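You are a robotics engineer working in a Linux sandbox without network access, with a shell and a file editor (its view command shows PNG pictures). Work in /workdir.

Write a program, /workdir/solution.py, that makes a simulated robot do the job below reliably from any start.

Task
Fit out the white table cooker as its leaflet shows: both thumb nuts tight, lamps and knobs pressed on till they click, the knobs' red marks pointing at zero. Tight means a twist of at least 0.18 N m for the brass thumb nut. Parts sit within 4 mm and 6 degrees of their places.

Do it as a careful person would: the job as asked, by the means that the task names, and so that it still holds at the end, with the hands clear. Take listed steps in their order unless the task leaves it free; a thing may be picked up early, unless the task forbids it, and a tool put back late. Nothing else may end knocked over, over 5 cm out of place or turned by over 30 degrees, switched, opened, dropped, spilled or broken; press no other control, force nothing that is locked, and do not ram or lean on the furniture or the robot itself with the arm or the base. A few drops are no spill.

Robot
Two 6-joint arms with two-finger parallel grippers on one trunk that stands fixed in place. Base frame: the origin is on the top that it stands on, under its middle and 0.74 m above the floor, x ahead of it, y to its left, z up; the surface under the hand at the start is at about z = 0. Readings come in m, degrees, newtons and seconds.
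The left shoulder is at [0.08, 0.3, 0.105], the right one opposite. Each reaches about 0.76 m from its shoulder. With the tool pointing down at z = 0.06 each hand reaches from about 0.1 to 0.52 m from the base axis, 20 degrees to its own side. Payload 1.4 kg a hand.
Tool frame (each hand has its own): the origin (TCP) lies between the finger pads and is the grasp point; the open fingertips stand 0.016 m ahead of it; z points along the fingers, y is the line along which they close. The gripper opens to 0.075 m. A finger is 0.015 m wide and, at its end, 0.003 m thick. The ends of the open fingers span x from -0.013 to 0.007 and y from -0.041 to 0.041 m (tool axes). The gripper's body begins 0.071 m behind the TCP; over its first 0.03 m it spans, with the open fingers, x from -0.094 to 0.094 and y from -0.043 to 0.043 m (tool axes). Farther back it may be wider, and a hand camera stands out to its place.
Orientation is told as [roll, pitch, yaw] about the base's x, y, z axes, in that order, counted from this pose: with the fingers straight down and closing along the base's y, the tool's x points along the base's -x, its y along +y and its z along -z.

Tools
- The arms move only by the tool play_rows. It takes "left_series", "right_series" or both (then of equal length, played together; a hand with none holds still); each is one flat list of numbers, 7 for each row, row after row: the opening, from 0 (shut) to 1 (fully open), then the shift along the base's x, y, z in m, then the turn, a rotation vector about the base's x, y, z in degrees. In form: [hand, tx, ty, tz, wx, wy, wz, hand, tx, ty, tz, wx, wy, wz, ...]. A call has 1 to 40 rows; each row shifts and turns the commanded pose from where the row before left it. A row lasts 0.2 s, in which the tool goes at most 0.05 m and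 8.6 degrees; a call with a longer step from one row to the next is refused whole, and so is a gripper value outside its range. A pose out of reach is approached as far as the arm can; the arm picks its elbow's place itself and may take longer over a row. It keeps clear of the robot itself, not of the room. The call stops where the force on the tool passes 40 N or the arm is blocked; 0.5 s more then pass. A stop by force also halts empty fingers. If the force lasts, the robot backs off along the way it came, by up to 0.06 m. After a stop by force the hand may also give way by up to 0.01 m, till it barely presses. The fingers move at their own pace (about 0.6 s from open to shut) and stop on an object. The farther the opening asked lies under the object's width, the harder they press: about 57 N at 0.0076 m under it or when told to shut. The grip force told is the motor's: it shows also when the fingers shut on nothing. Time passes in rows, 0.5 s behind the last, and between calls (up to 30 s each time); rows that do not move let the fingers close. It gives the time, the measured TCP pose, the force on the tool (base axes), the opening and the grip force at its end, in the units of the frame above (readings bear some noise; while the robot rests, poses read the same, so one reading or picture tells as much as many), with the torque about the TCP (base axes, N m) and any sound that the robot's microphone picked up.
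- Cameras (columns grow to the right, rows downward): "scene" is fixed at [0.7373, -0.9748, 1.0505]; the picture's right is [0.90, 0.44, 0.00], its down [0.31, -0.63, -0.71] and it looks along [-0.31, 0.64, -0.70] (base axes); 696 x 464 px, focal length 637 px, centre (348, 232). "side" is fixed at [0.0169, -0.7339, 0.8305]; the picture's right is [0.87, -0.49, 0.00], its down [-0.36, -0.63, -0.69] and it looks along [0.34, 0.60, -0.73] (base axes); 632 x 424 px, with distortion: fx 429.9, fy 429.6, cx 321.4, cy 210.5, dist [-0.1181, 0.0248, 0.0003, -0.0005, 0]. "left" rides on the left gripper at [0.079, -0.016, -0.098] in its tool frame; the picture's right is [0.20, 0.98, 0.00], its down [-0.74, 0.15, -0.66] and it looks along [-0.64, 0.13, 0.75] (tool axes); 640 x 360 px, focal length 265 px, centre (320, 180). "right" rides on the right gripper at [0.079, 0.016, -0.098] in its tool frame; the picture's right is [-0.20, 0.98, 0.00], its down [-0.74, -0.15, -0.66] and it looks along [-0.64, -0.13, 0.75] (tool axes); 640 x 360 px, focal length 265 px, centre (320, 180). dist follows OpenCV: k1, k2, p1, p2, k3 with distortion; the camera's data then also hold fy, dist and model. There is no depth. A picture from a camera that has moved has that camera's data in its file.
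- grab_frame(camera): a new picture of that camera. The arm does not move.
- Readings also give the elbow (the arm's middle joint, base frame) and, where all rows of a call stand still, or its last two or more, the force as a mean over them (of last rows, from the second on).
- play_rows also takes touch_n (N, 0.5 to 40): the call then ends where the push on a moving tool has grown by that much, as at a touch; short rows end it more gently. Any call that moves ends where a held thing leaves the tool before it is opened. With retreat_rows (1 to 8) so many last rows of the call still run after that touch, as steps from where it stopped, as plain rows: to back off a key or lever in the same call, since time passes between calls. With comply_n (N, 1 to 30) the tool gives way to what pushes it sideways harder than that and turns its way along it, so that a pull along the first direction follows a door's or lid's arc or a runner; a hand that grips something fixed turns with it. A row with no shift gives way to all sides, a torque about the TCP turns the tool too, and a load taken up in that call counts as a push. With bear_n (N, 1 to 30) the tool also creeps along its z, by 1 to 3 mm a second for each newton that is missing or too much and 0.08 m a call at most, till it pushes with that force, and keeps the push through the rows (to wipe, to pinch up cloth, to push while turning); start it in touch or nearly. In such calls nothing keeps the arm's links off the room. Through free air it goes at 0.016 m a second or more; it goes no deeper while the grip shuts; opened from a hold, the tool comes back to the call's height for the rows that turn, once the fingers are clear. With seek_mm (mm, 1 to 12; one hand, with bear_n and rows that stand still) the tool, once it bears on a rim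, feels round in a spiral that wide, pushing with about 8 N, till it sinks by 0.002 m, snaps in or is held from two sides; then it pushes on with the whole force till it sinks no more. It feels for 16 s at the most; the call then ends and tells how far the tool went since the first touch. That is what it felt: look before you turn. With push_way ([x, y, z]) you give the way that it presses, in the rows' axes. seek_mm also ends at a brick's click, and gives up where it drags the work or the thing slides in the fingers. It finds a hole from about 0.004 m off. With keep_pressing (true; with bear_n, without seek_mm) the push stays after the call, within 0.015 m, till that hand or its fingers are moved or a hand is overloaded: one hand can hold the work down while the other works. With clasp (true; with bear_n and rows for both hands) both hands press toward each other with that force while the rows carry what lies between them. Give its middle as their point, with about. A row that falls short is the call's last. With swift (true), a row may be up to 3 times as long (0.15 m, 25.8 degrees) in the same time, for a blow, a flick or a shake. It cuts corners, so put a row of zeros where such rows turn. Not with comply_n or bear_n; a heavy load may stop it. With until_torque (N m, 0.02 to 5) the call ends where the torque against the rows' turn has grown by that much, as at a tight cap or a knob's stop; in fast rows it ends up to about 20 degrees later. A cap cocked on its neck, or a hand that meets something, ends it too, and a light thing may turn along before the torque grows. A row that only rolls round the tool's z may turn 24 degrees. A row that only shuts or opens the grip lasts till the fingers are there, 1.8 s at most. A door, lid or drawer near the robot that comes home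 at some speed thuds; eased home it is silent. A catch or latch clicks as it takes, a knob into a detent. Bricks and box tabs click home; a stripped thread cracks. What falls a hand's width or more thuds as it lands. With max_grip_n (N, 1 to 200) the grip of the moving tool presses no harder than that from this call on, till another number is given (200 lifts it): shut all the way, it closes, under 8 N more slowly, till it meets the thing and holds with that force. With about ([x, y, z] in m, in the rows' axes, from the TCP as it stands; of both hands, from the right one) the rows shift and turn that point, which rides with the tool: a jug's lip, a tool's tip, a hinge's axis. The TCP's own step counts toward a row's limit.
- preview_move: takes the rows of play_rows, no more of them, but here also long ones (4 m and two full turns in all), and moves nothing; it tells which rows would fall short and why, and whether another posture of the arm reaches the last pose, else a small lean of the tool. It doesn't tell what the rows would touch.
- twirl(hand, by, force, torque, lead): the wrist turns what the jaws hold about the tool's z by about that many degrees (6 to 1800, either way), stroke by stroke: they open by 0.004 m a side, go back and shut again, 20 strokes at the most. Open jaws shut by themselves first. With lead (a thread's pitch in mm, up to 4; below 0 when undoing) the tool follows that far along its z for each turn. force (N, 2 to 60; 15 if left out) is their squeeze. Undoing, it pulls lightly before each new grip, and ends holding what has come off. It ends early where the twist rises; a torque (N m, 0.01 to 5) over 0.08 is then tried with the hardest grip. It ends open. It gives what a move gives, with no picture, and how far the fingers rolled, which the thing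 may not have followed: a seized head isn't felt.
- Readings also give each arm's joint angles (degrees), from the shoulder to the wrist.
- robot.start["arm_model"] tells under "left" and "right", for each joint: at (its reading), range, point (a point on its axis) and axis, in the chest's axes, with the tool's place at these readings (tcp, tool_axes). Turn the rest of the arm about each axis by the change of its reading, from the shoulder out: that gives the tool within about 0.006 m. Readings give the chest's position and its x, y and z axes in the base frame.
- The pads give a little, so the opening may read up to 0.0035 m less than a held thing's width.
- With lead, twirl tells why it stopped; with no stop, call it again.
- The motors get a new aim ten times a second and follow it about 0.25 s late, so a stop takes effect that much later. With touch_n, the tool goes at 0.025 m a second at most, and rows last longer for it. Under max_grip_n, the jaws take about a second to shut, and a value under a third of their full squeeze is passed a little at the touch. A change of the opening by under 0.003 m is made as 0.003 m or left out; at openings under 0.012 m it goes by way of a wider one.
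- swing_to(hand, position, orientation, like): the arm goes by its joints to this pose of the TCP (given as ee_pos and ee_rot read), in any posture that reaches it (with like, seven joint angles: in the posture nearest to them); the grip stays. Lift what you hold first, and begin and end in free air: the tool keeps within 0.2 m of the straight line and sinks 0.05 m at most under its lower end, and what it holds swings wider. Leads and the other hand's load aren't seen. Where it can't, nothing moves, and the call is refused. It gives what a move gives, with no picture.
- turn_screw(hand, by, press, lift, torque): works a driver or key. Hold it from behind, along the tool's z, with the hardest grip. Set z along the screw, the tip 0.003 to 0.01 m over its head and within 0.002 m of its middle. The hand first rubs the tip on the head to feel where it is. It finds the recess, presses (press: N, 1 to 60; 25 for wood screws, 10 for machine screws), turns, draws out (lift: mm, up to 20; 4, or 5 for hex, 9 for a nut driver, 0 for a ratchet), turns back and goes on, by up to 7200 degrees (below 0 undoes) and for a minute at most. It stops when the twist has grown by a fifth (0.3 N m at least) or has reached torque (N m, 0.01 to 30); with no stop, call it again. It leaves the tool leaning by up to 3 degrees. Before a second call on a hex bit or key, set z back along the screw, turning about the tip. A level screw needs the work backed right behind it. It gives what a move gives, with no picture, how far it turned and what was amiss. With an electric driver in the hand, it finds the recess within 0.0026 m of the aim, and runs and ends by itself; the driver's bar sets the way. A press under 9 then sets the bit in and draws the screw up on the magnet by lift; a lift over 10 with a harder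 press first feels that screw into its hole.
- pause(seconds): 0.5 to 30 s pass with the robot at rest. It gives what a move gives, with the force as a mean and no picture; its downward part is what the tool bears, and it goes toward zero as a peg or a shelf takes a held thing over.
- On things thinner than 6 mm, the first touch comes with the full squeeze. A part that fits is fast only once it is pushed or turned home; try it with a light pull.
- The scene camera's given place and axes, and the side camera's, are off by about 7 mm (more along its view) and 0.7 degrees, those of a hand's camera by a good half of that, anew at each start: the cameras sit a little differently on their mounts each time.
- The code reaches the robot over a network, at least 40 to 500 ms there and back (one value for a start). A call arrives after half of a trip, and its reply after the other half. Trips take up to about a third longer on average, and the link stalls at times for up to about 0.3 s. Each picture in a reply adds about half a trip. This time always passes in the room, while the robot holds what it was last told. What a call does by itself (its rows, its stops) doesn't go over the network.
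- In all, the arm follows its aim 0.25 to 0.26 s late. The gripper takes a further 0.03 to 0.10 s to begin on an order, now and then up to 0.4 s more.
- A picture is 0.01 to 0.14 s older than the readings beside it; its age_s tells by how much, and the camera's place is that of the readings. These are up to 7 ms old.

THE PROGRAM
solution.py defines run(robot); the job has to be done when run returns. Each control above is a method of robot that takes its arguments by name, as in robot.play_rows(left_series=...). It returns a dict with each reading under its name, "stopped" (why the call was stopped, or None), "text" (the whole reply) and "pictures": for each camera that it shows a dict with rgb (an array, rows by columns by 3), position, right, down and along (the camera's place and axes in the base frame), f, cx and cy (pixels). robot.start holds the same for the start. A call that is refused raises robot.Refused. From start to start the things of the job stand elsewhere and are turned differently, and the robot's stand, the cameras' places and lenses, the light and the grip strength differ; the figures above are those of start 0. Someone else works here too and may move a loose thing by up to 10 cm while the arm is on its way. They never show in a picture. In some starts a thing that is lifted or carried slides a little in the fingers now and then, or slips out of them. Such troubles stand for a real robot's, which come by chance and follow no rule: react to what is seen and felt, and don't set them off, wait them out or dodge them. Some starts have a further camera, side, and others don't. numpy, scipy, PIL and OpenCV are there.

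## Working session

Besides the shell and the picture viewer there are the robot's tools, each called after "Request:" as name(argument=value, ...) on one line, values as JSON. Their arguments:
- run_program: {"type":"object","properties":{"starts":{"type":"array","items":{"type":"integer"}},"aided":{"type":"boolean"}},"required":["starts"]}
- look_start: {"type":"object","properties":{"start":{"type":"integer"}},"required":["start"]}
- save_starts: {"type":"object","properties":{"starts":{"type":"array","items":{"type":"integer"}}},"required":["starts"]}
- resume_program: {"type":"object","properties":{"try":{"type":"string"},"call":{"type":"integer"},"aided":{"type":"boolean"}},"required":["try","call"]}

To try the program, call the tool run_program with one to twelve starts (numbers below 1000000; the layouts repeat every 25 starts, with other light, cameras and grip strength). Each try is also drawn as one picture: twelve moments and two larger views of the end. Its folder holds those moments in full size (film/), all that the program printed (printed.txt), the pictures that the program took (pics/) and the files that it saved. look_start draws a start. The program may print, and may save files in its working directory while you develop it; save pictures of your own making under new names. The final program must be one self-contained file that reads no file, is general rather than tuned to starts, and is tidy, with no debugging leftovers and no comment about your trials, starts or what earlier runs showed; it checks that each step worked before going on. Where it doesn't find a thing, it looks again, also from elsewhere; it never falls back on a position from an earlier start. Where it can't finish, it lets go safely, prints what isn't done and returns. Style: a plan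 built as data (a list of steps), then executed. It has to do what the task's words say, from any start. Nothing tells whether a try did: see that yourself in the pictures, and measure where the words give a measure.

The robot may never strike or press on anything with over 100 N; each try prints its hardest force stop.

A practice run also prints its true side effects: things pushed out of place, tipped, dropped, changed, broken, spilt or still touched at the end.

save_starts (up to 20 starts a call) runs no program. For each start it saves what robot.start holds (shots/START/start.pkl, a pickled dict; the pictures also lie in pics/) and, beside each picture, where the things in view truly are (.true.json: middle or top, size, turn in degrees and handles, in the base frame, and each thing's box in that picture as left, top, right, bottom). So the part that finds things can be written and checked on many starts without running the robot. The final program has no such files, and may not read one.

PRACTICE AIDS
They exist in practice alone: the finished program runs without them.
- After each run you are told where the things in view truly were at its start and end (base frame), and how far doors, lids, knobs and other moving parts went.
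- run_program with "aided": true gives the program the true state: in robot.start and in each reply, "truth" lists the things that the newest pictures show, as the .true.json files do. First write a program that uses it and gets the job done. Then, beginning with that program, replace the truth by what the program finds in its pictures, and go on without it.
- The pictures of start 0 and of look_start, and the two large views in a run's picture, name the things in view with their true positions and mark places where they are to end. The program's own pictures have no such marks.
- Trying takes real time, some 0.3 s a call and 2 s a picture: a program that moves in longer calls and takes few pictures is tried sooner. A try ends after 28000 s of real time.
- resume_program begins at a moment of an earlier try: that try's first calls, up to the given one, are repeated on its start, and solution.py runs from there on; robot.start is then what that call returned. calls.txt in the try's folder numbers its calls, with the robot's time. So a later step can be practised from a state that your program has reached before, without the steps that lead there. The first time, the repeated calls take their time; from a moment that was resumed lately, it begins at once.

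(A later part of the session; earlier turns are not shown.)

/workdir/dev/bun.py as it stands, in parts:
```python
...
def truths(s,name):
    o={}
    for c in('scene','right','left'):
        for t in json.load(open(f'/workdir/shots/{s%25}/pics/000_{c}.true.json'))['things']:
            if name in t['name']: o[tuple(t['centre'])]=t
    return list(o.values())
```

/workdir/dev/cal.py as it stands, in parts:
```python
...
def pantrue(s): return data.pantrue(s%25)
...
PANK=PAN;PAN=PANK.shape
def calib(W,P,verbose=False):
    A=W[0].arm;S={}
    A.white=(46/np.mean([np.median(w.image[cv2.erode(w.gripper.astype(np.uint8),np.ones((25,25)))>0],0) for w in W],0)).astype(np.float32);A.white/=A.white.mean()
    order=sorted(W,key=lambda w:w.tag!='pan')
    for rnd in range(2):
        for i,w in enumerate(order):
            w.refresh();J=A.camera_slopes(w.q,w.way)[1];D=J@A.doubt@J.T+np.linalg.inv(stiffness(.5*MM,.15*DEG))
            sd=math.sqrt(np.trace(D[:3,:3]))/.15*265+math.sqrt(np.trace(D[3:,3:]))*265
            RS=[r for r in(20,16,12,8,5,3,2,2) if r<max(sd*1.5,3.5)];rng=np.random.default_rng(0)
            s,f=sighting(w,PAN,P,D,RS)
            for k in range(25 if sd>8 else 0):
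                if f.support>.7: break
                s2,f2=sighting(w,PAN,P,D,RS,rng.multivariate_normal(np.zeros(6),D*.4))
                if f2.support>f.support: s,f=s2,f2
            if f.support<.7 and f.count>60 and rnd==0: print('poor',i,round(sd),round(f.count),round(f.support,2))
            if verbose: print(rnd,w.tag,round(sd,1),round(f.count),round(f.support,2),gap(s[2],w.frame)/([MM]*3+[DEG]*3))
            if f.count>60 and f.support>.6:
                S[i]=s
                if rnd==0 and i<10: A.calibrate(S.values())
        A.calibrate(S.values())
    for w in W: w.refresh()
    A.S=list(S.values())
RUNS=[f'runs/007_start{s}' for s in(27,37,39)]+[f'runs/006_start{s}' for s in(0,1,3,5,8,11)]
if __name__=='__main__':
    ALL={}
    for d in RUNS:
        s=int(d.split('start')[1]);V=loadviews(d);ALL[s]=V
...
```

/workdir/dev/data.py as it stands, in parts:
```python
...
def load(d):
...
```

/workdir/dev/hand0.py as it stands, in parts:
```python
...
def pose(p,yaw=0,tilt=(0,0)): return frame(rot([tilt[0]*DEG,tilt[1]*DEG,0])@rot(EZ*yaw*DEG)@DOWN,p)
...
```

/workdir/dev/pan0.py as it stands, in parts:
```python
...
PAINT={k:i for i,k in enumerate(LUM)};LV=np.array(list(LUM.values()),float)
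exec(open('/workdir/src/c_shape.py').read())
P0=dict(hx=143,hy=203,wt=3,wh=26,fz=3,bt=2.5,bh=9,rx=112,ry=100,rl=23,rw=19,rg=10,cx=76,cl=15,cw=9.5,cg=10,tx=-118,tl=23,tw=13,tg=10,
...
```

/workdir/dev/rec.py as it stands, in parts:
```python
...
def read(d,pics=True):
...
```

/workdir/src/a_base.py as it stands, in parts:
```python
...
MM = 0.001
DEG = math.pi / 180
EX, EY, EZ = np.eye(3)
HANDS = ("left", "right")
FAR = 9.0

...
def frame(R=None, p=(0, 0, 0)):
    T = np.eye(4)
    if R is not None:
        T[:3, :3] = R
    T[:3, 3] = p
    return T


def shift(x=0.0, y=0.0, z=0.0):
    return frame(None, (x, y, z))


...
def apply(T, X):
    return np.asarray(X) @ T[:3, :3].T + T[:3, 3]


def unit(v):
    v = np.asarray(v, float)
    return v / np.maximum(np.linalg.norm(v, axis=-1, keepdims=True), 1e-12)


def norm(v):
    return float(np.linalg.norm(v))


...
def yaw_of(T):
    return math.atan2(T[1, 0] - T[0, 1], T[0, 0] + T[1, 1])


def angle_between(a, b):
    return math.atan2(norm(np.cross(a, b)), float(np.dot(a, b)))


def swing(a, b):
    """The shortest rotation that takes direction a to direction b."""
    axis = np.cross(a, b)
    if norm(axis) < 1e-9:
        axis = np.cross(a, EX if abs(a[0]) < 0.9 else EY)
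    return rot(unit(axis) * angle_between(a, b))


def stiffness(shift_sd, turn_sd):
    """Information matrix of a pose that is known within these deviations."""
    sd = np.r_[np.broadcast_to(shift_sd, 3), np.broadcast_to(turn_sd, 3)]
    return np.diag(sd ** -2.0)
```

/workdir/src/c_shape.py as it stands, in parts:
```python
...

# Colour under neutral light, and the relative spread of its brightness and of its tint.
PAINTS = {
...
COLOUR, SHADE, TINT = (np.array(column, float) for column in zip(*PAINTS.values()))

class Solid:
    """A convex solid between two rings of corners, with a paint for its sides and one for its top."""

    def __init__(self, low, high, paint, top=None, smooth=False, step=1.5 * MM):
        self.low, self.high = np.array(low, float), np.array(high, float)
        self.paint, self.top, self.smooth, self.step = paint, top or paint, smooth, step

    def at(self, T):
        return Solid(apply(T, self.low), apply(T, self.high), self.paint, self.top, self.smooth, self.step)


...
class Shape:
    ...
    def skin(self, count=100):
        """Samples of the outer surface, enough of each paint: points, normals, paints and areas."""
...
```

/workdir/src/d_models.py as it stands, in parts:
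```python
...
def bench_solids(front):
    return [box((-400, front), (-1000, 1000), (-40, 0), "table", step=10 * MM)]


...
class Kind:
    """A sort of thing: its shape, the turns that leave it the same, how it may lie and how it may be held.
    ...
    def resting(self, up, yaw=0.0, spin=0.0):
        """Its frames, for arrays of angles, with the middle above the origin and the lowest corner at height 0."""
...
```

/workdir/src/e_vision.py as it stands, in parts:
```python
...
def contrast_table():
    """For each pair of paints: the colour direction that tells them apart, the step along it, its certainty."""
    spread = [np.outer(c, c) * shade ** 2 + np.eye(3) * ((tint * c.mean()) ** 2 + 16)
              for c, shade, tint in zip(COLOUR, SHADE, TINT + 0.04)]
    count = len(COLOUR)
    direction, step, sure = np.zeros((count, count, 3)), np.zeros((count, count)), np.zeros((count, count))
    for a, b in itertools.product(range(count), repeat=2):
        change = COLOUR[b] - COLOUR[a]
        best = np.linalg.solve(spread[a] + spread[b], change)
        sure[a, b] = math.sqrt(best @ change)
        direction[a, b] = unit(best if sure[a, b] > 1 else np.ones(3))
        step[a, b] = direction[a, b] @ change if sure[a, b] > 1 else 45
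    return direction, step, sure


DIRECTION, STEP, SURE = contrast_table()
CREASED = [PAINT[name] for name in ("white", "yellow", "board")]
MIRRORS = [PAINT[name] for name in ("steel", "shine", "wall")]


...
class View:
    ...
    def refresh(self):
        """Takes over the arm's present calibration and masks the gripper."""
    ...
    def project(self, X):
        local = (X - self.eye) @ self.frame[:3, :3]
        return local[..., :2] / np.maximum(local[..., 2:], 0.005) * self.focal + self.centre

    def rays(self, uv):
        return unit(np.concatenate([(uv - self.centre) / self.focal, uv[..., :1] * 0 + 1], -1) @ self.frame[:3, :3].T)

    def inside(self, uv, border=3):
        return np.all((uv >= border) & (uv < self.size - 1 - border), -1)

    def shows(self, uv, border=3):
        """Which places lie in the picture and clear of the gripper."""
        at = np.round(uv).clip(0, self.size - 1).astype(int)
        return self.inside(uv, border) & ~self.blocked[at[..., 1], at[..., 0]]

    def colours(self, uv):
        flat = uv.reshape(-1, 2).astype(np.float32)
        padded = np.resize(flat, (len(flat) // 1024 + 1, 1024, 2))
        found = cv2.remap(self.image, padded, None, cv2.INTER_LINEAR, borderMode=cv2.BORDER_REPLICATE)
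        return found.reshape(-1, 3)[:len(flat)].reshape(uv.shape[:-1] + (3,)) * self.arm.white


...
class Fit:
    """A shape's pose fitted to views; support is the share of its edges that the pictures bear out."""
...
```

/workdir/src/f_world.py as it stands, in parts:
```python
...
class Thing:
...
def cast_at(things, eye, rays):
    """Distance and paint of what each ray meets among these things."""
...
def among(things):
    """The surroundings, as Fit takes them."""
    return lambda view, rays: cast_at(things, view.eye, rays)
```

View /workdir/v/a.png

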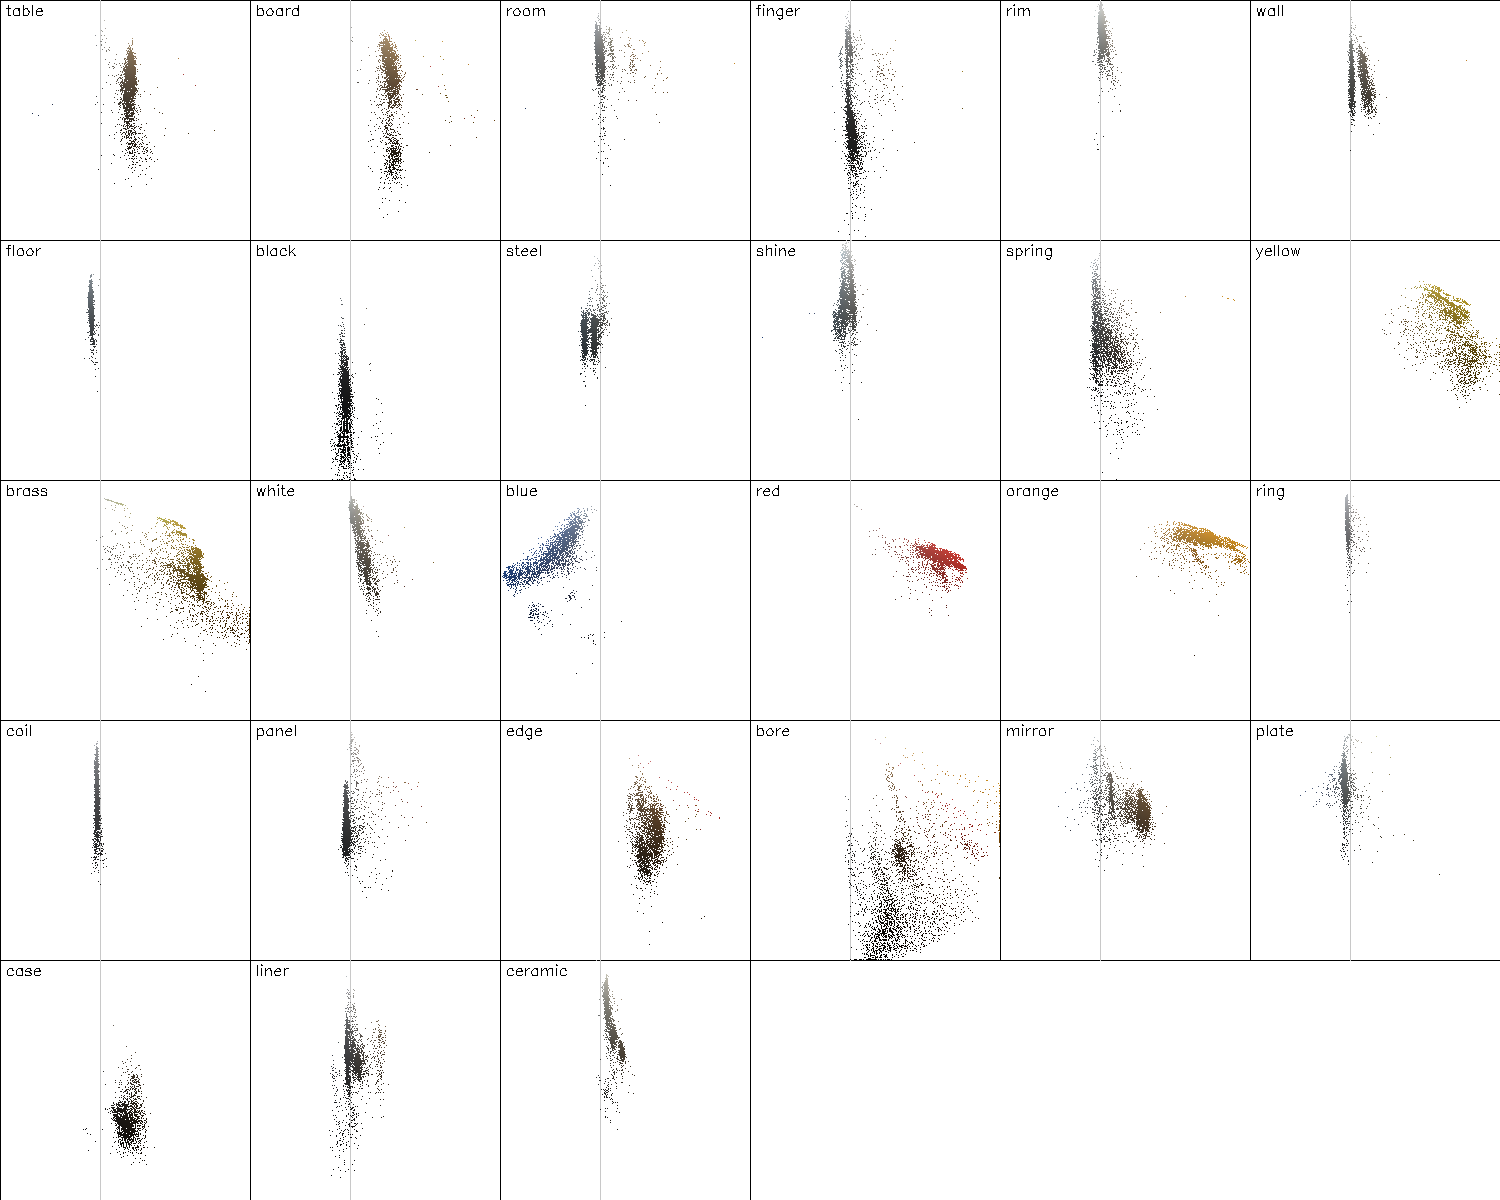

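```bash
cd /workdir; export OMP_NUM_THREADS=1; python3 - <<'E'
s=open('src/c_shape.py').read()
a=s.index('# Colour under neutral');b=s.index('class Solid')
s=s[:a]+'''# Usual colour; spread of log brightness, of warmth (red to blue) and of greenness; warmth gained with brightness.
PAINTS = {
    "table": ((108, 90, 71), 0.36, 0.06, 0.020, -0.05),
    "board": ((130, 103, 74), 0.42, 0.07, 0.020, -0.05),
    "edge": ((80, 60, 40), 0.35, 0.10, 0.022, 0.0),
    "bore": ((33, 24, 17), 0.45, 0.30, 0.080, 0.2),
    "room": ((135, 135, 133), 0.35, 0.09, 0.025, 0.0),
    "finger": ((52, 52, 51), 0.35, 0.05, 0.018, 0.0),
    "rim": ((190, 190, 185), 0.22, 0.04, 0.015, -0.06),
    "wall": ((104, 102, 96), 0.28, 0.08, 0.015, -0.1),
    "floor": ((110, 118, 124), 0.20, 0.025, 0.013, -0.03),
    "black": ((28, 28, 28), 0.38, 0.09, 0.028, 0.0),
    "steel": ((77, 84, 88), 0.25, 0.07, 0.015, 0.1),
    "shine": ((135, 137, 137), 0.33, 0.07, 0.015, 0.0),
    "mirror": ((106, 94, 80), 0.33, 0.22, 0.028, -0.2),
    "plate": ((125, 130, 133), 0.33, 0.07, 0.018, 0.0),
    "spring": ((70, 68, 68), 0.42, 0.12, 0.020, -0.1),
    "yellow": ((160, 134, 39), 0.36, 0.20, 0.085, -0.32),
    "brass": ((128, 99, 33), 0.40, 0.24, 0.075, -0.55),
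    "white": ((160, 158, 152), 0.33, 0.06, 0.015, -0.15),
    "ceramic": ((135, 130, 119), 0.34, 0.06, 0.015, -0.12),
    "case": ((32, 28, 24), 0.30, 0.14, 0.030, 0.0),
    "blue": ((68, 90, 142), 0.36, 0.22, 0.035, 0.4),
    "red": ((190, 64, 56), 0.28, 0.18, 0.080, -0.4),
    "orange": ((208, 145, 48), 0.24, 0.20, 0.075, -0.5),
    "ring": ((168, 169, 174), 0.20, 0.03, 0.013, -0.05),
    "coil": ((105, 106, 110), 0.33, 0.03, 0.015, 0.0),
    "liner": ((75, 74, 75), 0.33, 0.08, 0.016, 0.0),
    "panel": ((68, 68, 71), 0.32, 0.04, 0.016, 0.0),
}
PAINT = {name: k for k, name in enumerate(PAINTS)}
COLOUR, SHADE, WARMTH, GREENNESS, WARMING = (np.array(column, float) for column in zip(*PAINTS.values()))


'''+s[b:]
open('src/c_shape.py','w').write(s)
s=open('src/e_vision.py').read()
s=s.replace('zip(COLOUR, SHADE, TINT + 0.04)','zip(COLOUR, SHADE, 0.075 + 0.3 * WARMTH)')
s=s.replace('''DIRECTION, STEP, SURE = contrast_table()
CREASED = [PAINT[name] for name in ("white", "yellow", "board")]
MIRRORS = [PAINT[name] for name in ("steel", "shine", "wall")]
''','''def tones(rgb):
    """Log brightness, warmth and greenness of colours."""
    r, g, b = np.moveaxis(np.log(rgb + np.float32(12)), -1, 0)
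    return np.stack([(r + g + b) / 3, r - b, g - (r + b) / 2], -1)


TONE_LOW, TONE_STEP, TONE_COUNT = np.array([2.5, -1.4, -0.7]), np.array([0.1, 0.025, 0.0125]), np.array([32, 144, 112])


def likelihood_table():
    """Log likelihood of each tone under each paint, with long tails and a floor."""
    grid = TONE_LOW + (np.indices(TONE_COUNT).reshape(3, -1).T + 0.5) * TONE_STEP
    table = []
    for usual, spread, warming in zip(tones(COLOUR), np.c_[SHADE, WARMTH, GREENNESS], WARMING):
        off = grid - usual
        off[:, 1] -= warming * off[:, 0]
        density = (1 + np.sum((off / spread) ** 2, 1) / 8) ** -5.5 / spread.prod()
        table.append(np.log(density + 0.6).astype(np.float32))
    return np.array(table)


DIRECTION, STEP, SURE = contrast_table()
LIKELY = likelihood_table()
CREASED = [PAINT[name] for name in ("white", "yellow", "ceramic", "brass")]
MIRRORS = [PAINT[name] for name in ("steel", "shine", "wall", "mirror")]
''')
open('src/e_vision.py','w').write(s)
E
cat >> src/f_world.py <<'E'


class Terrain:
    """Heights of things on a grid of millimetres, plain and with two margins."""

    CORNER, CELLS = np.array([-0.1, -0.72]), np.array([760, 1440])

    def __init__(self, things):
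        self.top = np.full(self.CELLS, -0.3, np.float32)
        solids = [apply(thing.pose, np.vstack([s.low, s.high])) for thing in things for s in thing.kind.shape.solids]
        for corners in sorted(solids, key=lambda X: X[:, 2].max()):
            outline = cv2.convexHull(np.round((corners[:, 1::-1] - self.CORNER[::-1]) / MM * 8).astype(np.int32))
            cv2.fillConvexPoly(self.top, outline, float(corners[:, 2].max()), cv2.LINE_8, 3)
        self.near = cv2.dilate(self.top, np.ones((3, 3), np.uint8))
        self.wide = cv2.dilate(self.near, disc(4))

    def cell(self, X):
        at = np.nan_to_num((X[..., :2] - self.CORNER) / MM + 0.5).astype(int).clip(0, self.CELLS - 1)
        return at[..., 0], at[..., 1]

    def height(self, X):
        return self.top[self.cell(X)]

    def ground(self, X):
        """Height of what would bear a thing there: pegs and thin walls do not count."""
        ring = np.c_[np.cos(np.arange(7) * 0.9), np.sin(np.arange(7) * 0.9)] * 5 * MM
        return np.maximum(np.median(self.height(X[..., None, :2] + ring), -1), 0)


def disc(radius):
    return cv2.getStructuringElement(cv2.MORPH_ELLIPSE, (2 * radius + 1,) * 2)


class Scene:
    """A view, and what the known things would show in it."""

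    STEP = 3

    def __init__(self, view, things):
        self.view = view
        tone = ((tones(view.image * view.arm.white) - TONE_LOW) / TONE_STEP).astype(int).clip(0, TONE_COUNT - 1)
        self.tone = np.ravel_multi_index(np.moveaxis(tone, -1, 0), TONE_COUNT).astype(np.int32)
        columns, rows = (np.arange(self.STEP // 2, n + self.STEP // 2, self.STEP) for n in view.size)
        self.rays = view.rays(np.stack(np.meshgrid(columns, rows), -1).astype(float)).reshape(-1, 3)
        self.grid = len(rows), len(columns)
        self.depth, self.paint = cast_at(things, view.eye, self.rays)

    def add(self, thing):
        depth, paint = cast_at([thing], self.view.eye, self.rays)
        nearer = depth < self.depth + 2 * MM
        self.depth[nearer], self.paint[nearer] = depth[nearer], paint[nearer]

    def look_up(self, X):
        """For points: whether they would show, the tone seen there and its likelihood without them."""
        view = self.view
        uv = np.round(view.project(X)).astype(int)
        u, v = uv[..., 0].clip(0, view.size[0] - 1), uv[..., 1].clip(0, view.size[1] - 1)
        cell = v // self.STEP * self.grid[1] + u // self.STEP
        sight = X - view.eye
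        shown = (u == uv[..., 0]) & (v == uv[..., 1]) & ~view.blocked[v, u]
        shown &= np.einsum("...c,...c", sight, sight) < (self.depth[cell] + 4 * MM) ** 2
        tone = self.tone[v, u]
        return shown, tone, LIKELY[self.paint[cell], tone]


def evidence(kind, poses, scenes):
    """For an array of poses: how much better the thing explains the pictures, and its area in them."""
    points, normals, paints, areas = kind.skin
    R = np.swapaxes(poses[:, :3, :3], 1, 2)
    X, N = points @ R + poses[:, None, :3, 3], normals @ R
    gain, area = np.zeros(len(poses)), np.zeros(len(poses))
    for scene in scenes:
        shown, tone, without = scene.look_up(X)
        facing = np.einsum("pnc,pc->pn", N, unit(scene.view.eye - X.mean(1))).clip(0) * areas * shown
        gain += np.sum(facing * (LIKELY[paints, tone] - without).clip(-4, 4), 1)
        area += facing.sum(1)
    return gain, area


def best_views(views, point, count, reach=0.0):
    """The views that show a point most closely."""
    shown = [v for v in views if (point - v.eye) @ v.frame[:3, 2] > 0.03 and norm(point - v.eye) < 0.4
             and (v.shows(v.project(point), 8) or reach > 0.05 and v.inside(v.project(point), -100))]
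    return sorted(shown, key=lambda v: norm(point - v.eye))[:count]


def guess_pose(kind, up, centre, radius, scenes, terrain, rng, yaw=(-math.pi, math.pi), lift=0.0):
    """The likeliest resting pose near a place, by rounds of ever closer random tries."""
    count = int(np.clip(150 * (1 if kind.spins and abs(up[2]) > 0.99 else 3) * (2.5 * radius / kind.shape.reach), 150, 1500))
    tries = np.c_[centre[:2] + rng.uniform(-radius, radius, (count, 2)), rng.uniform(*yaw, count),
                  rng.uniform(-math.pi, math.pi, count) * (kind.is_round and not kind.spins and abs(up[2]) < 0.9)]
    spread = np.array([0.25 * radius, 0.25 * radius, 0.05 * (yaw[1] - yaw[0]), 0.3 * np.any(tries[:, 3])])
    for round_ in range(4):
        poses = kind.resting(up, tries[:, 2], tries[:, 3])
        poses[:, :2, 3] += tries[:, :2]
        poses[:, 2, 3] += lift or terrain.ground(tries)
        gain = evidence(kind, poses, scenes)[0]
        order = np.argsort(-gain)[:12 >> round_]
        kept = tries[order]
        tries = np.vstack([kept, np.resize(kept, (70, 4)) + rng.normal(size=(70, 4)) * spread / 2 ** round_])
    return gain[order[0]], poses[order[0]]


def firm_at(kind, T, shift_sd, turn_sd):
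    """Information matrix that holds the thing's middle, not its origin, within these deviations."""
    lever = np.eye(6)
    lever[:3, 3:] = np.cross(np.eye(3), T[:3, :3] @ kind.shape.middle).T
    return lever.T @ stiffness(shift_sd, turn_sd) @ lever


def laid_down(kind, T, terrain):
    """The resting pose next to T, or None if the thing leans or hangs."""
    up = T[2, :3]
    ups = kind.ups + [S[:3, :3] @ u for S in kind.same[1:] for u in kind.ups if not kind.is_round]
    if kind.is_round:
        ups = [np.r_[unit(up[:2] + 1e-9) * u[0], s * u[2]] for u in ups for s in {1, kind.same[-1][2, 2].round()}]
    rest = max(ups, key=lambda u: u @ up)
    middle = apply(T, kind.shape.middle)
    R = swing(T[:3, :3] @ rest, EZ) @ T[:3, :3]
    level = frame(R, middle - R @ kind.shape.middle)
    corners = apply(level, kind.shape.corners)
    drop = corners[:, 2].min() - terrain.ground(middle)
    return shift(z=-drop) @ level if angle_between(rest, up) < 7 * DEG and abs(drop) < 3.5 * MM else None


def pin_down(kind, T, views, things, terrain):
    """Fits a thing's edges freely, and again at rest if it turns out to be so."""
    around = among(things)
    firmness = firm_at(kind, T, [4 * MM, 4 * MM, 2.5 * MM], [6 * DEG, 6 * DEG, 10 * DEG])
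    fit = Fit(kind.shape, T, views, firmness, (5, 4, 3, 2), around)
    level = laid_down(kind, fit.pose, terrain)
    if level is None:
        return fit
    firmness = firm_at(kind, T, [3 * MM, 3 * MM, 0.15 * MM], [0.1 * DEG, 0.1 * DEG, 8 * DEG])
    return Fit(kind.shape, level, views, firmness, (3, 2), around)


def search(wanted, views, things, centre, half):
    """Finds things of the wanted kinds where the pictures show something that is not yet explained."""
    rng = np.random.default_rng(len(views))
    terrain = Terrain(things)
    scenes = {view: Scene(view, things) for view in views}
    wanted, things, found = list(wanted), list(things), []
    spots = np.stack(np.meshgrid(*(np.arange(c - h, c + h, 3 * MM) for c, h in zip(centre, half)), [0.0],
                                 indexing="ij"), -1)[:, :, 0]
    spots[..., 2] = terrain.ground(spots) + 9 * MM
    on_bench = ndimage.maximum_filter(terrain.height(spots), 3) > -0.1
    for big in (True, False):
        tried, misses = ~on_bench, 0
        while misses < (3 if big else 8):
            kinds = {kind: None for kind in wanted if (kind.shape.reach > 0.05) == big}
            if not kinds:
                break
            paints = np.unique(np.concatenate([kind.skin[2] for kind in kinds]))
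            total, count = np.zeros((len(paints),) + tried.shape), np.zeros(tried.shape)
            for scene in scenes.values():
                shown, tone, without = scene.look_up(spots)
                weight = shown / np.sum((spots - scene.view.eye) ** 2, -1) * 0.05
                total += weight * (LIKELY[paints[:, None, None], tone] - without).clip(-4, 4)
                count += weight
            by_paint = total / (count + 0.7)
            strength = ndimage.uniform_filter(by_paint.max(0), 15 if big else 3) * ~tried
            peak = np.unravel_index(strength.argmax(), strength.shape)
            if strength[peak] < 0.5:
                break
            spot = spots[peak]
            window = ndimage.uniform_filter(by_paint, (1, 3, 3))[(slice(None), *peak)]
            likely = [kind for kind in kinds if window[np.isin(paints, kind.skin[2])].max() > 0.4 * strength[peak]]
            thing = identify(likely, spot, scenes, things, terrain, rng)
            if thing:
                wanted.remove(thing.kind)
                things.append(thing)
                found.append(thing)
                for scene in scenes.values():
                    scene.add(thing)
            else:
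                misses += 1
            tried |= np.linalg.norm(spots - spot, axis=-1) < (40 if big else 9) * MM
    return found


def identify(kinds, spot, scenes, things, terrain, rng):
    """The thing of one of these kinds that the pictures show at a spot, or None."""
    guesses = []
    for kind in kinds:
        near = [scenes[view] for view in best_views(scenes, spot, 4, kind.shape.reach)]
        for up in kind.ups:
            radius = kind.shape.reach * (0.8 if kind is PANEL else 0.6)
            guesses.append((*guess_pose(kind, up, spot, radius, near, terrain, rng, lift=24 * MM * (kind is PANEL)), kind))
    guesses.sort(key=lambda guess: -guess[0])
    best, best_merit = None, 0.0
    for gain, T, kind in guesses[:4]:
        if gain <= 0 or gain < 0.6 * guesses[0][0]:
            break
        views = best_views(scenes, apply(T, kind.shape.middle), 5, kind.shape.reach)
        fit = pin_down(kind, T, views, things, terrain)
        near = [scenes[view] for view in best_views(scenes, spot, 4, kind.shape.reach)]
        gain, area = (value[0] for value in evidence(kind, fit.pose[None], near))
        merit = gain * fit.support ** 2
        if TRACE: print("   try", kind.name, (apply(fit.pose, kind.shape.middle) / MM).round(), fit.pose[2, :3].round(2), "gain %.0f mean %.2f support %.2f count %.0f" % (gain * 1e6, gain / (area + 1e-9), fit.support, fit.count))
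        if fit.support > 0.45 and gain > 0.7 * area and fit.count > 20 and merit > best_merit:
            best, best_merit = Thing(kind, fit.pose), merit
    return best
E
sed -i 's/^FAR = 9.0/FAR = 9.0\nTRACE = False/' src/a_base.py
python3 - <<'E'
s=open('/workdir/dev/cal.py').read()
s=s.replace("    for w in W: w.refresh()\n    A.S=","""    for w in W: w.refresh()
    c=[]
    for w in W:
        X=apply(P,np.stack(np.meshgrid(np.arange(-.12,.12,.01),np.arange(-.18,.18,.01),[.008]),-1).reshape(-1,3));uv=w.project(X);c.append(w.colours(uv[w.shows(uv)&((X-w.eye)@w.frame[:3,2]>.03)]))
    A.white=(A.white*COLOUR[PAINT['floor']]/np.median(np.vstack(c),0)).astype(np.float32)
    A.S=""")
open('/workdir/dev/cal.py','w').write(s)
E
python3 dev/cal.py | tail -18 | cut -c1-60
cat > dev/s1.py <<'E'
from bun import *
import lib
ALL=pickle.load(open('/tmp/ALL.pkl','rb'));lib.TRACE=len(sys.argv)<3
for s in map(int,sys.argv[1:]):
    dy=.05*(s%25 in(1,4));th=[Thing(Kind('bench',bench_solids(503)),np.eye(4)),Thing(STAND,np.eye(4)),Thing(PANK,pantrue(s)),Thing(BOARD,shift(.3,.33+dy)),Thing(RACK,shift(.301,-.345+dy))]
    for h,sg,want in(('right',-1,[ELEMENT,*[SPRING]*6,*LAMPS.values()]),('left',1,[ELEMENT,CAPACITOR,TERMINAL,*[REGULATOR,NUT,KNOB]*2])):
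        t=time.time();F=search(want,[w for w in ALL[s][h] if w.tag not in('finger','other')][:14],th,(.32,sg*.36+dy),(.2,.16));print(s,h,'%.1fs'%(time.time()-t),len(F),'of',len(want))
        for f in F:
            tr=min(truths(s,''),key=lambda t:norm(t['centre']-f.middle));e=(f.middle-tr['centre'])/MM
            print('  %-16s'%f.kind.name,(f.middle/MM).round(),'tilt %.0f yaw %.0f'%(math.acos(f.pose[2,2].clip(-1,1))/DEG,yaw_of(f.pose)/DEG),*([tr['name'],e.round(1),tr['tilt'],tr['yaw']] if norm(e)<15 else []))
E
python3 dev/s1.py 3
```

```text
27 right 34 1.8s [1.028  1.1132 1.1698] [ 0.7317 -1.0095 -3.
37 left 32 1.7s [0.9016 0.9219 0.9185] [-1.8823  4.0481  1.1
37 right 34 1.9s [1.0377 1.0351 1.0164] [-0.6332 -0.7273  1.
39 left 32 1.9s [0.7801 0.7662 0.7702] [ 4.4311 -5.4533  0.2
39 right 34 1.7s [1.0577 1.0826 1.1273] [-5.0066  0.9675  5.
0 left 20 1.4s [0.9565 0.9833 1.0164] [ 3.2605  4.8841 -6.89
0 right 20 1.1s [0.9244 1.     1.0508] [ 0.7288  3.9949 -2.1
1 left 21 1.7s [0.9821 1.0085 1.0333] [ 1.3863 -0.4243  2.90
1 right 18 1.6s [0.9821 0.9672 0.9688] [ 6.1073 -1.3354  1.2
3 left 19 1.4s [0.8871 0.8939 0.9118] [-0.6849  1.8948 -2.30
poor 11 3 368 0.24
3 right 19 3.7s [0.8209 0.831  0.8378] [ 6.2599 -3.6255 -5.5
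5 left 19 1.1s [0.8527 0.8872 0.9118] [ 6.5607 -0.3759 -1.71
5 right 20 1.6s [1.     1.0351 1.069 ] [12.5063  3.7348 -3.8
8 left 19 1.3s [0.9322 0.944  0.9466] [ 0.4039  2.9291 -3.40
8 right 20 1.3s [0.9483 0.9672 1.    ] [ 0.4499  3.0088 -4.4
11 left 20 1.2s [0.8943 0.8613 0.8378] [ 0.0836 -1.846  -0.3
11 right 21 1.1s [0.9322 0.9752 1.    ] [ 0.8685  1.688  -4.
   try element [ 247. -336.   21.] [0. 0. 1.] gain 97293 mean 3.78 support 0.56 count 1120
   try support spring [ 423. -331.   18.] [-0. -0.  1.] gain 3809 mean 3.39 support 0.68 count 211
   try support spring [ 426. -333.   15.] [ 1.   -0.01 -0.  ] gain 2822 mean 2.12 support 0.39 count 221
   try orange lamp [ 423. -331.   18.] [-0.07 -0.01 -1.  ] gain 3027 mean 2.43 support 0.47 count 206
   try red lamp [ 420. -329.   22.] [ 0.  0. -1.] gain 2840 mean 2.19 support 0.38 count 255
   try support spring [ 349. -463.    7.] [ 1.   -0.01 -0.  ] gain 3398 mean 2.57 support 0.49 count 206
   try support spring [ 350. -465.    4.] [0.07 0.03 1.  ] gain 2725 mean 2.41 support 0.61 count 108
   try orange lamp [ 348. -457.   14.] [ 0.  0. -1.] gain 1636 mean 1.22 support 0.23 count 212
   try red lamp [ 347. -455.   14.] [ 0.  0. -1.] gain 1721 mean 1.31 support 0.34 count 205
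   try support spring [ 405. -443.   19.] [-0.15  0.    0.99] gain 3980 mean 3.58 support 0.90 count 180
   try support spring [ 409. -444.   14.] [ 0.97 -0.   -0.25] gain 3124 mean 2.46 support 0.57 count 175
   try orange lamp [ 404. -444.   15.] [-0.03  0.04 -1.  ] gain 3118 mean 2.61 support 0.50 count 220
   try red lamp [ 407. -442.   15.] [-0.01  0.06 -1.  ] gain 3126 mean 2.43 support 0.54 count 198
   try support spring [ 359. -306.   18.] [ 0. -0.  1.] gain 3688 mean 3.30 support 0.81 count 136
   try support spring [ 365. -307.   15.] [ 1.   -0.02  0.  ] gain 2320 mean 1.77 support 0.29 count 201
   try red lamp [ 359. -307.   22.] [ 0.  0. -1.] gain 2973 mean 2.23 support 0.38 count 182
   try orange lamp [ 359. -307.   22.] [-0.  0. -1.] gain 2905 mean 2.18 support 0.34 count 182
   try support spring [ 308. -454.   10.] [0. 0. 1.] gain 3637 mean 3.19 support 0.80 count 125
   try support spring [ 308. -454.    7.] [ 1.   -0.01 -0.  ] gain 3124 mean 2.46 support 0.43 count 116
   try orange lamp [ 308. -450.   10.] [ 0.01  0.14 -0.99] gain 2176 mean 1.86 support 0.54 count 201
   try red lamp [ 308. -454.   10.] [-0.15 -0.02 -0.99] gain 2662 mean 2.18 support 0.49 count 191
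   try support spring [ 209. -453.   10.] [-0. -0.  1.] gain 1958 mean 3.57 support 0.94 count 48
   try support spring [ 210. -453.    7.] [ 1.   -0.01  0.  ] gain 1824 mean 2.87 support 0.56 count 69
   try orange lamp [ 208. -447.   13.] [ 0.16 -0.03 -0.99] gain 1434 mean 2.30 support 0.54 count 88
   try red lamp [ 208. -447.   13.] [ 0.12  0.11 -0.99] gain 1192 mean 1.80 support 0.52 count 87
   try red lamp [ 147. -351.   22.] [-0. -0. -1.] gain 695 mean 2.82 support 0.13 count 23
   try orange lamp [ 151. -333.   22.] [ 0.  0. -1.] gain 579 mean 2.53 support 0.33 count 26
   try red lamp [ 142. -340.   15.] [ 0.99 -0.    0.16] gain 558 mean 2.05 support 0.09 count 57
   try orange lamp [ 141. -341.   15.] [ 0.99 -0.    0.16] gain 562 mean 2.19 support 0.02 count 54
   try orange lamp [ 147. -353.   22.] [-0.  0. -1.] gain 689 mean 2.78 support 0.15 count 24
   try red lamp [ 147. -349.   22.] [-0.  0. -1.] gain 682 mean 2.81 support 0.12 count 25
   try red lamp [ 142. -344.   15.] [0.99 0.   0.16] gain 574 mean 1.93 support 0.02 count 60
   try orange lamp [ 142. -345.   15.] [0.99 0.   0.16] gain 563 mean 1.89 support 0.02 count 56
   try red lamp [ 147. -353.   22.] [-0.  0. -1.] gain 692 mean 2.80 support 0.19 count 26
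   try orange lamp [ 148. -355.   22.] [ 0.  0. -1.] gain 680 mean 2.71 support 0.23 count 26
   try red lamp [ 146. -345.   15.] [ 0.99 -0.    0.16] gain 520 mean 1.48 support 0.10 count 56
   try orange lamp [ 141. -341.   15.] [0.99 0.   0.16] gain 562 mean 2.19 support 0.02 count 54
   try red lamp [ 147. -351.   22.] [-0.  0. -1.] gain 689 mean 2.81 support 0.13 count 25
   try orange lamp [ 148. -355.   22.] [ 0. -0. -1.] gain 670 mean 2.66 support 0.18 count 26
   try orange lamp [ 144. -346.   15.] [ 0.99 -0.01  0.16] gain 542 mean 1.56 support 0.27 count 64
   try red lamp [ 142. -346.   15.] [0.99 0.   0.16] gain 559 mean 1.61 support 0.22 count 58
   try orange lamp [ 147. -351.   22.] [-0. -0. -1.] gain 695 mean 2.82 support 0.13 count 23
   try red lamp [ 147. -351.   22.] [-0. -0. -1.] gain 694 mean 2.82 support 0.13 count 23
   try orange lamp [ 148. -346.   15.] [ 0.99 -0.01  0.16] gain 555 mean 1.60 support 0.21 count 58
   try red lamp [ 144. -346.   15.] [ 0.99 -0.01  0.16] gain 541 mean 1.56 support 0.27 count 64
3 right 3.8s 7 of 9
  element          [ 247. -336.   21.] tilt 0 yaw -138
  support spring   [ 423. -331.   18.] tilt 0 yaw 137 support spring [-2.2 -0.6 -0.4] 0 -44.0
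  support spring   [ 350. -465.    4.] tilt 5 yaw 99 support spring [-3.4 -2.3 -2.9] 90 2.0
  support spring   [ 405. -443.   19.] tilt 9 yaw 116 support spring [-3.2 -0.6  0.6] 0 -12.0
  support spring   [ 359. -306.   18.] tilt 0 yaw 85 support spring [-2.1 -0.4 -0.5] 0 96.0
  support spring   [ 308. -454.   10.] tilt 0 yaw -75 support spring [-3.1  0.9 -0.1] 0 -78.0
  support spring   [ 209. -453.   10.] tilt 0 yaw 82 support spring [-2.7  2.3 -0.1] 0 -12.0
   try element [238. 340.  21.] [-0. -0.  1.] gain 145601 mean 3.68 support 0.63 count 491
   try knob [382. 353.  16.] [0. 0. 1.] gain 15124 mean 3.73 support 0.74 count 575
   try knob [382. 353.  16.] [ 0. -0. -1.] gain 14130 mean 3.53 support 0.68 count 447
   try knob [381. 351.  24.] [-0.63 -0.77  0.  ] gain 10547 mean 3.22 support 0.19 count 509
   try terminal block [377. 354.  17.] [ 0. -0.  1.] gain 10479 mean 2.60 support 0.18 count 770
   try capacitor [409. 248.  18.] [-0. -0.  1.] gain 8816 mean 3.56 support 0.75 count 453
   try capacitor [407. 249.  21.] [ 0.  1. -0.] gain 8217 mean 3.48 support 0.47 count 447
   try capacitor [413. 248.  14.] [0.99 0.04 0.15] gain 7906 mean 2.67 support 0.48 count 448
   try thumb nut [411. 246.  15.] [ 0.  0. -1.] gain 7131 mean 2.91 support 0.26 count 480
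   try terminal block [458. 253.  17.] [ 0.  0. -1.] gain 11654 mean 2.50 support 0.66 count 737
   try terminal block [458. 253.  17.] [-0.  0.  1.] gain 13516 mean 3.06 support 0.79 count 956
   try knob [459. 259.  16.] [ 0. -0.  1.] gain 12204 mean 3.10 support 0.26 count 539
   try terminal block [456. 253.  18.] [ 1. -0.  0.] gain 11754 mean 2.68 support 0.50 count 917
   try thumb nut [397. 298.  19.] [ 0.02 -0.02 -1.  ] gain 8618 mean 3.50 support 0.61 count 480
   try thumb nut [396. 297.  16.] [0.26 0.04 0.97] gain 8495 mean 3.55 support 0.70 count 392
   try thumb nut [396. 298.  15.] [ 0. -0.  1.] gain 8408 mean 3.52 support 0.79 count 388
   try thumb nut [392. 298.  20.] [ 0.97  0.03 -0.23] gain 7511 mean 3.53 support 0.41 count 530
   try knob [361. 438.  11.] [-0.19  0.08  0.98] gain 12793 mean 3.15 support 0.40 count 463
   try knob [360. 437.  12.] [-0.18  0.   -0.98] gain 11873 mean 2.96 support 0.48 count 375
   try knob [358. 436.  17.] [-0.96  0.28  0.  ] gain 11733 mean 3.30 support 0.25 count 528
   try energy regulator [355. 436.  26.] [0.13 0.16 0.98] gain 5513 mean 0.81 support 0.13 count 1082
   try thumb nut [360. 243.  15.] [0. 0. 1.] gain 5356 mean 3.52 support 0.83 count 388
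   try thumb nut [360. 244.  19.] [-0.03 -0.06 -1.  ] gain 5543 mean 3.41 support 0.57 count 383
   try thumb nut [362. 245.  17.] [ 0.58 -0.    0.81] gain 5385 mean 3.19 support 0.43 count 308
   try thumb nut [364. 246.  21.] [ 1.   -0.02 -0.  ] gain 4805 mean 3.20 support 0.34 count 317
   try energy regulator [451. 328.  31.] [0. 0. 1.] gain 23680 mean 3.07 support 0.81 count 1320
   try energy regulator [451. 401.  31.] [0. 0. 1.] gain 20717 mean 3.16 support 0.80 count 1216
3 left 5.6s 9 of 9
  element          [238. 340.  21.] tilt 0 yaw -65 cooker element [ 9.2 10.1 -1.8] 0 180.0
  knob             [382. 353.  16.] tilt 0 yaw 2 control knob [ 1.4 -0.5 -0.6] 0 90.0
  capacitor        [409. 248.  18.] tilt 0 yaw -180 suppressor capacitor [ 1.7 -0.2 -0.6] 0 90.0
  terminal block   [458. 253.  17.] tilt 0 yaw 180 porcelain terminal block [ 1.7 -0.5 -0.9] 0 90.0
  thumb nut        [396. 298.  15.] tilt 0 yaw 153
  knob             [360. 437.  12.] tilt 170 yaw -61
  thumb nut        [360. 243.  15.] tilt 0 yaw 150 brass thumb nut [ 0.9 -0.6 -0.3] 0 -90.0
  energy regulator [451. 328.  31.] tilt 0 yaw 0 energy regulator [ 1.8 -0.4 -0.9] 0 90.0
  energy regulator [451. 401.  31.] tilt 0 yaw 0 energy regulator [ 2.2 -0.5 -0.9] 0 90.0
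```

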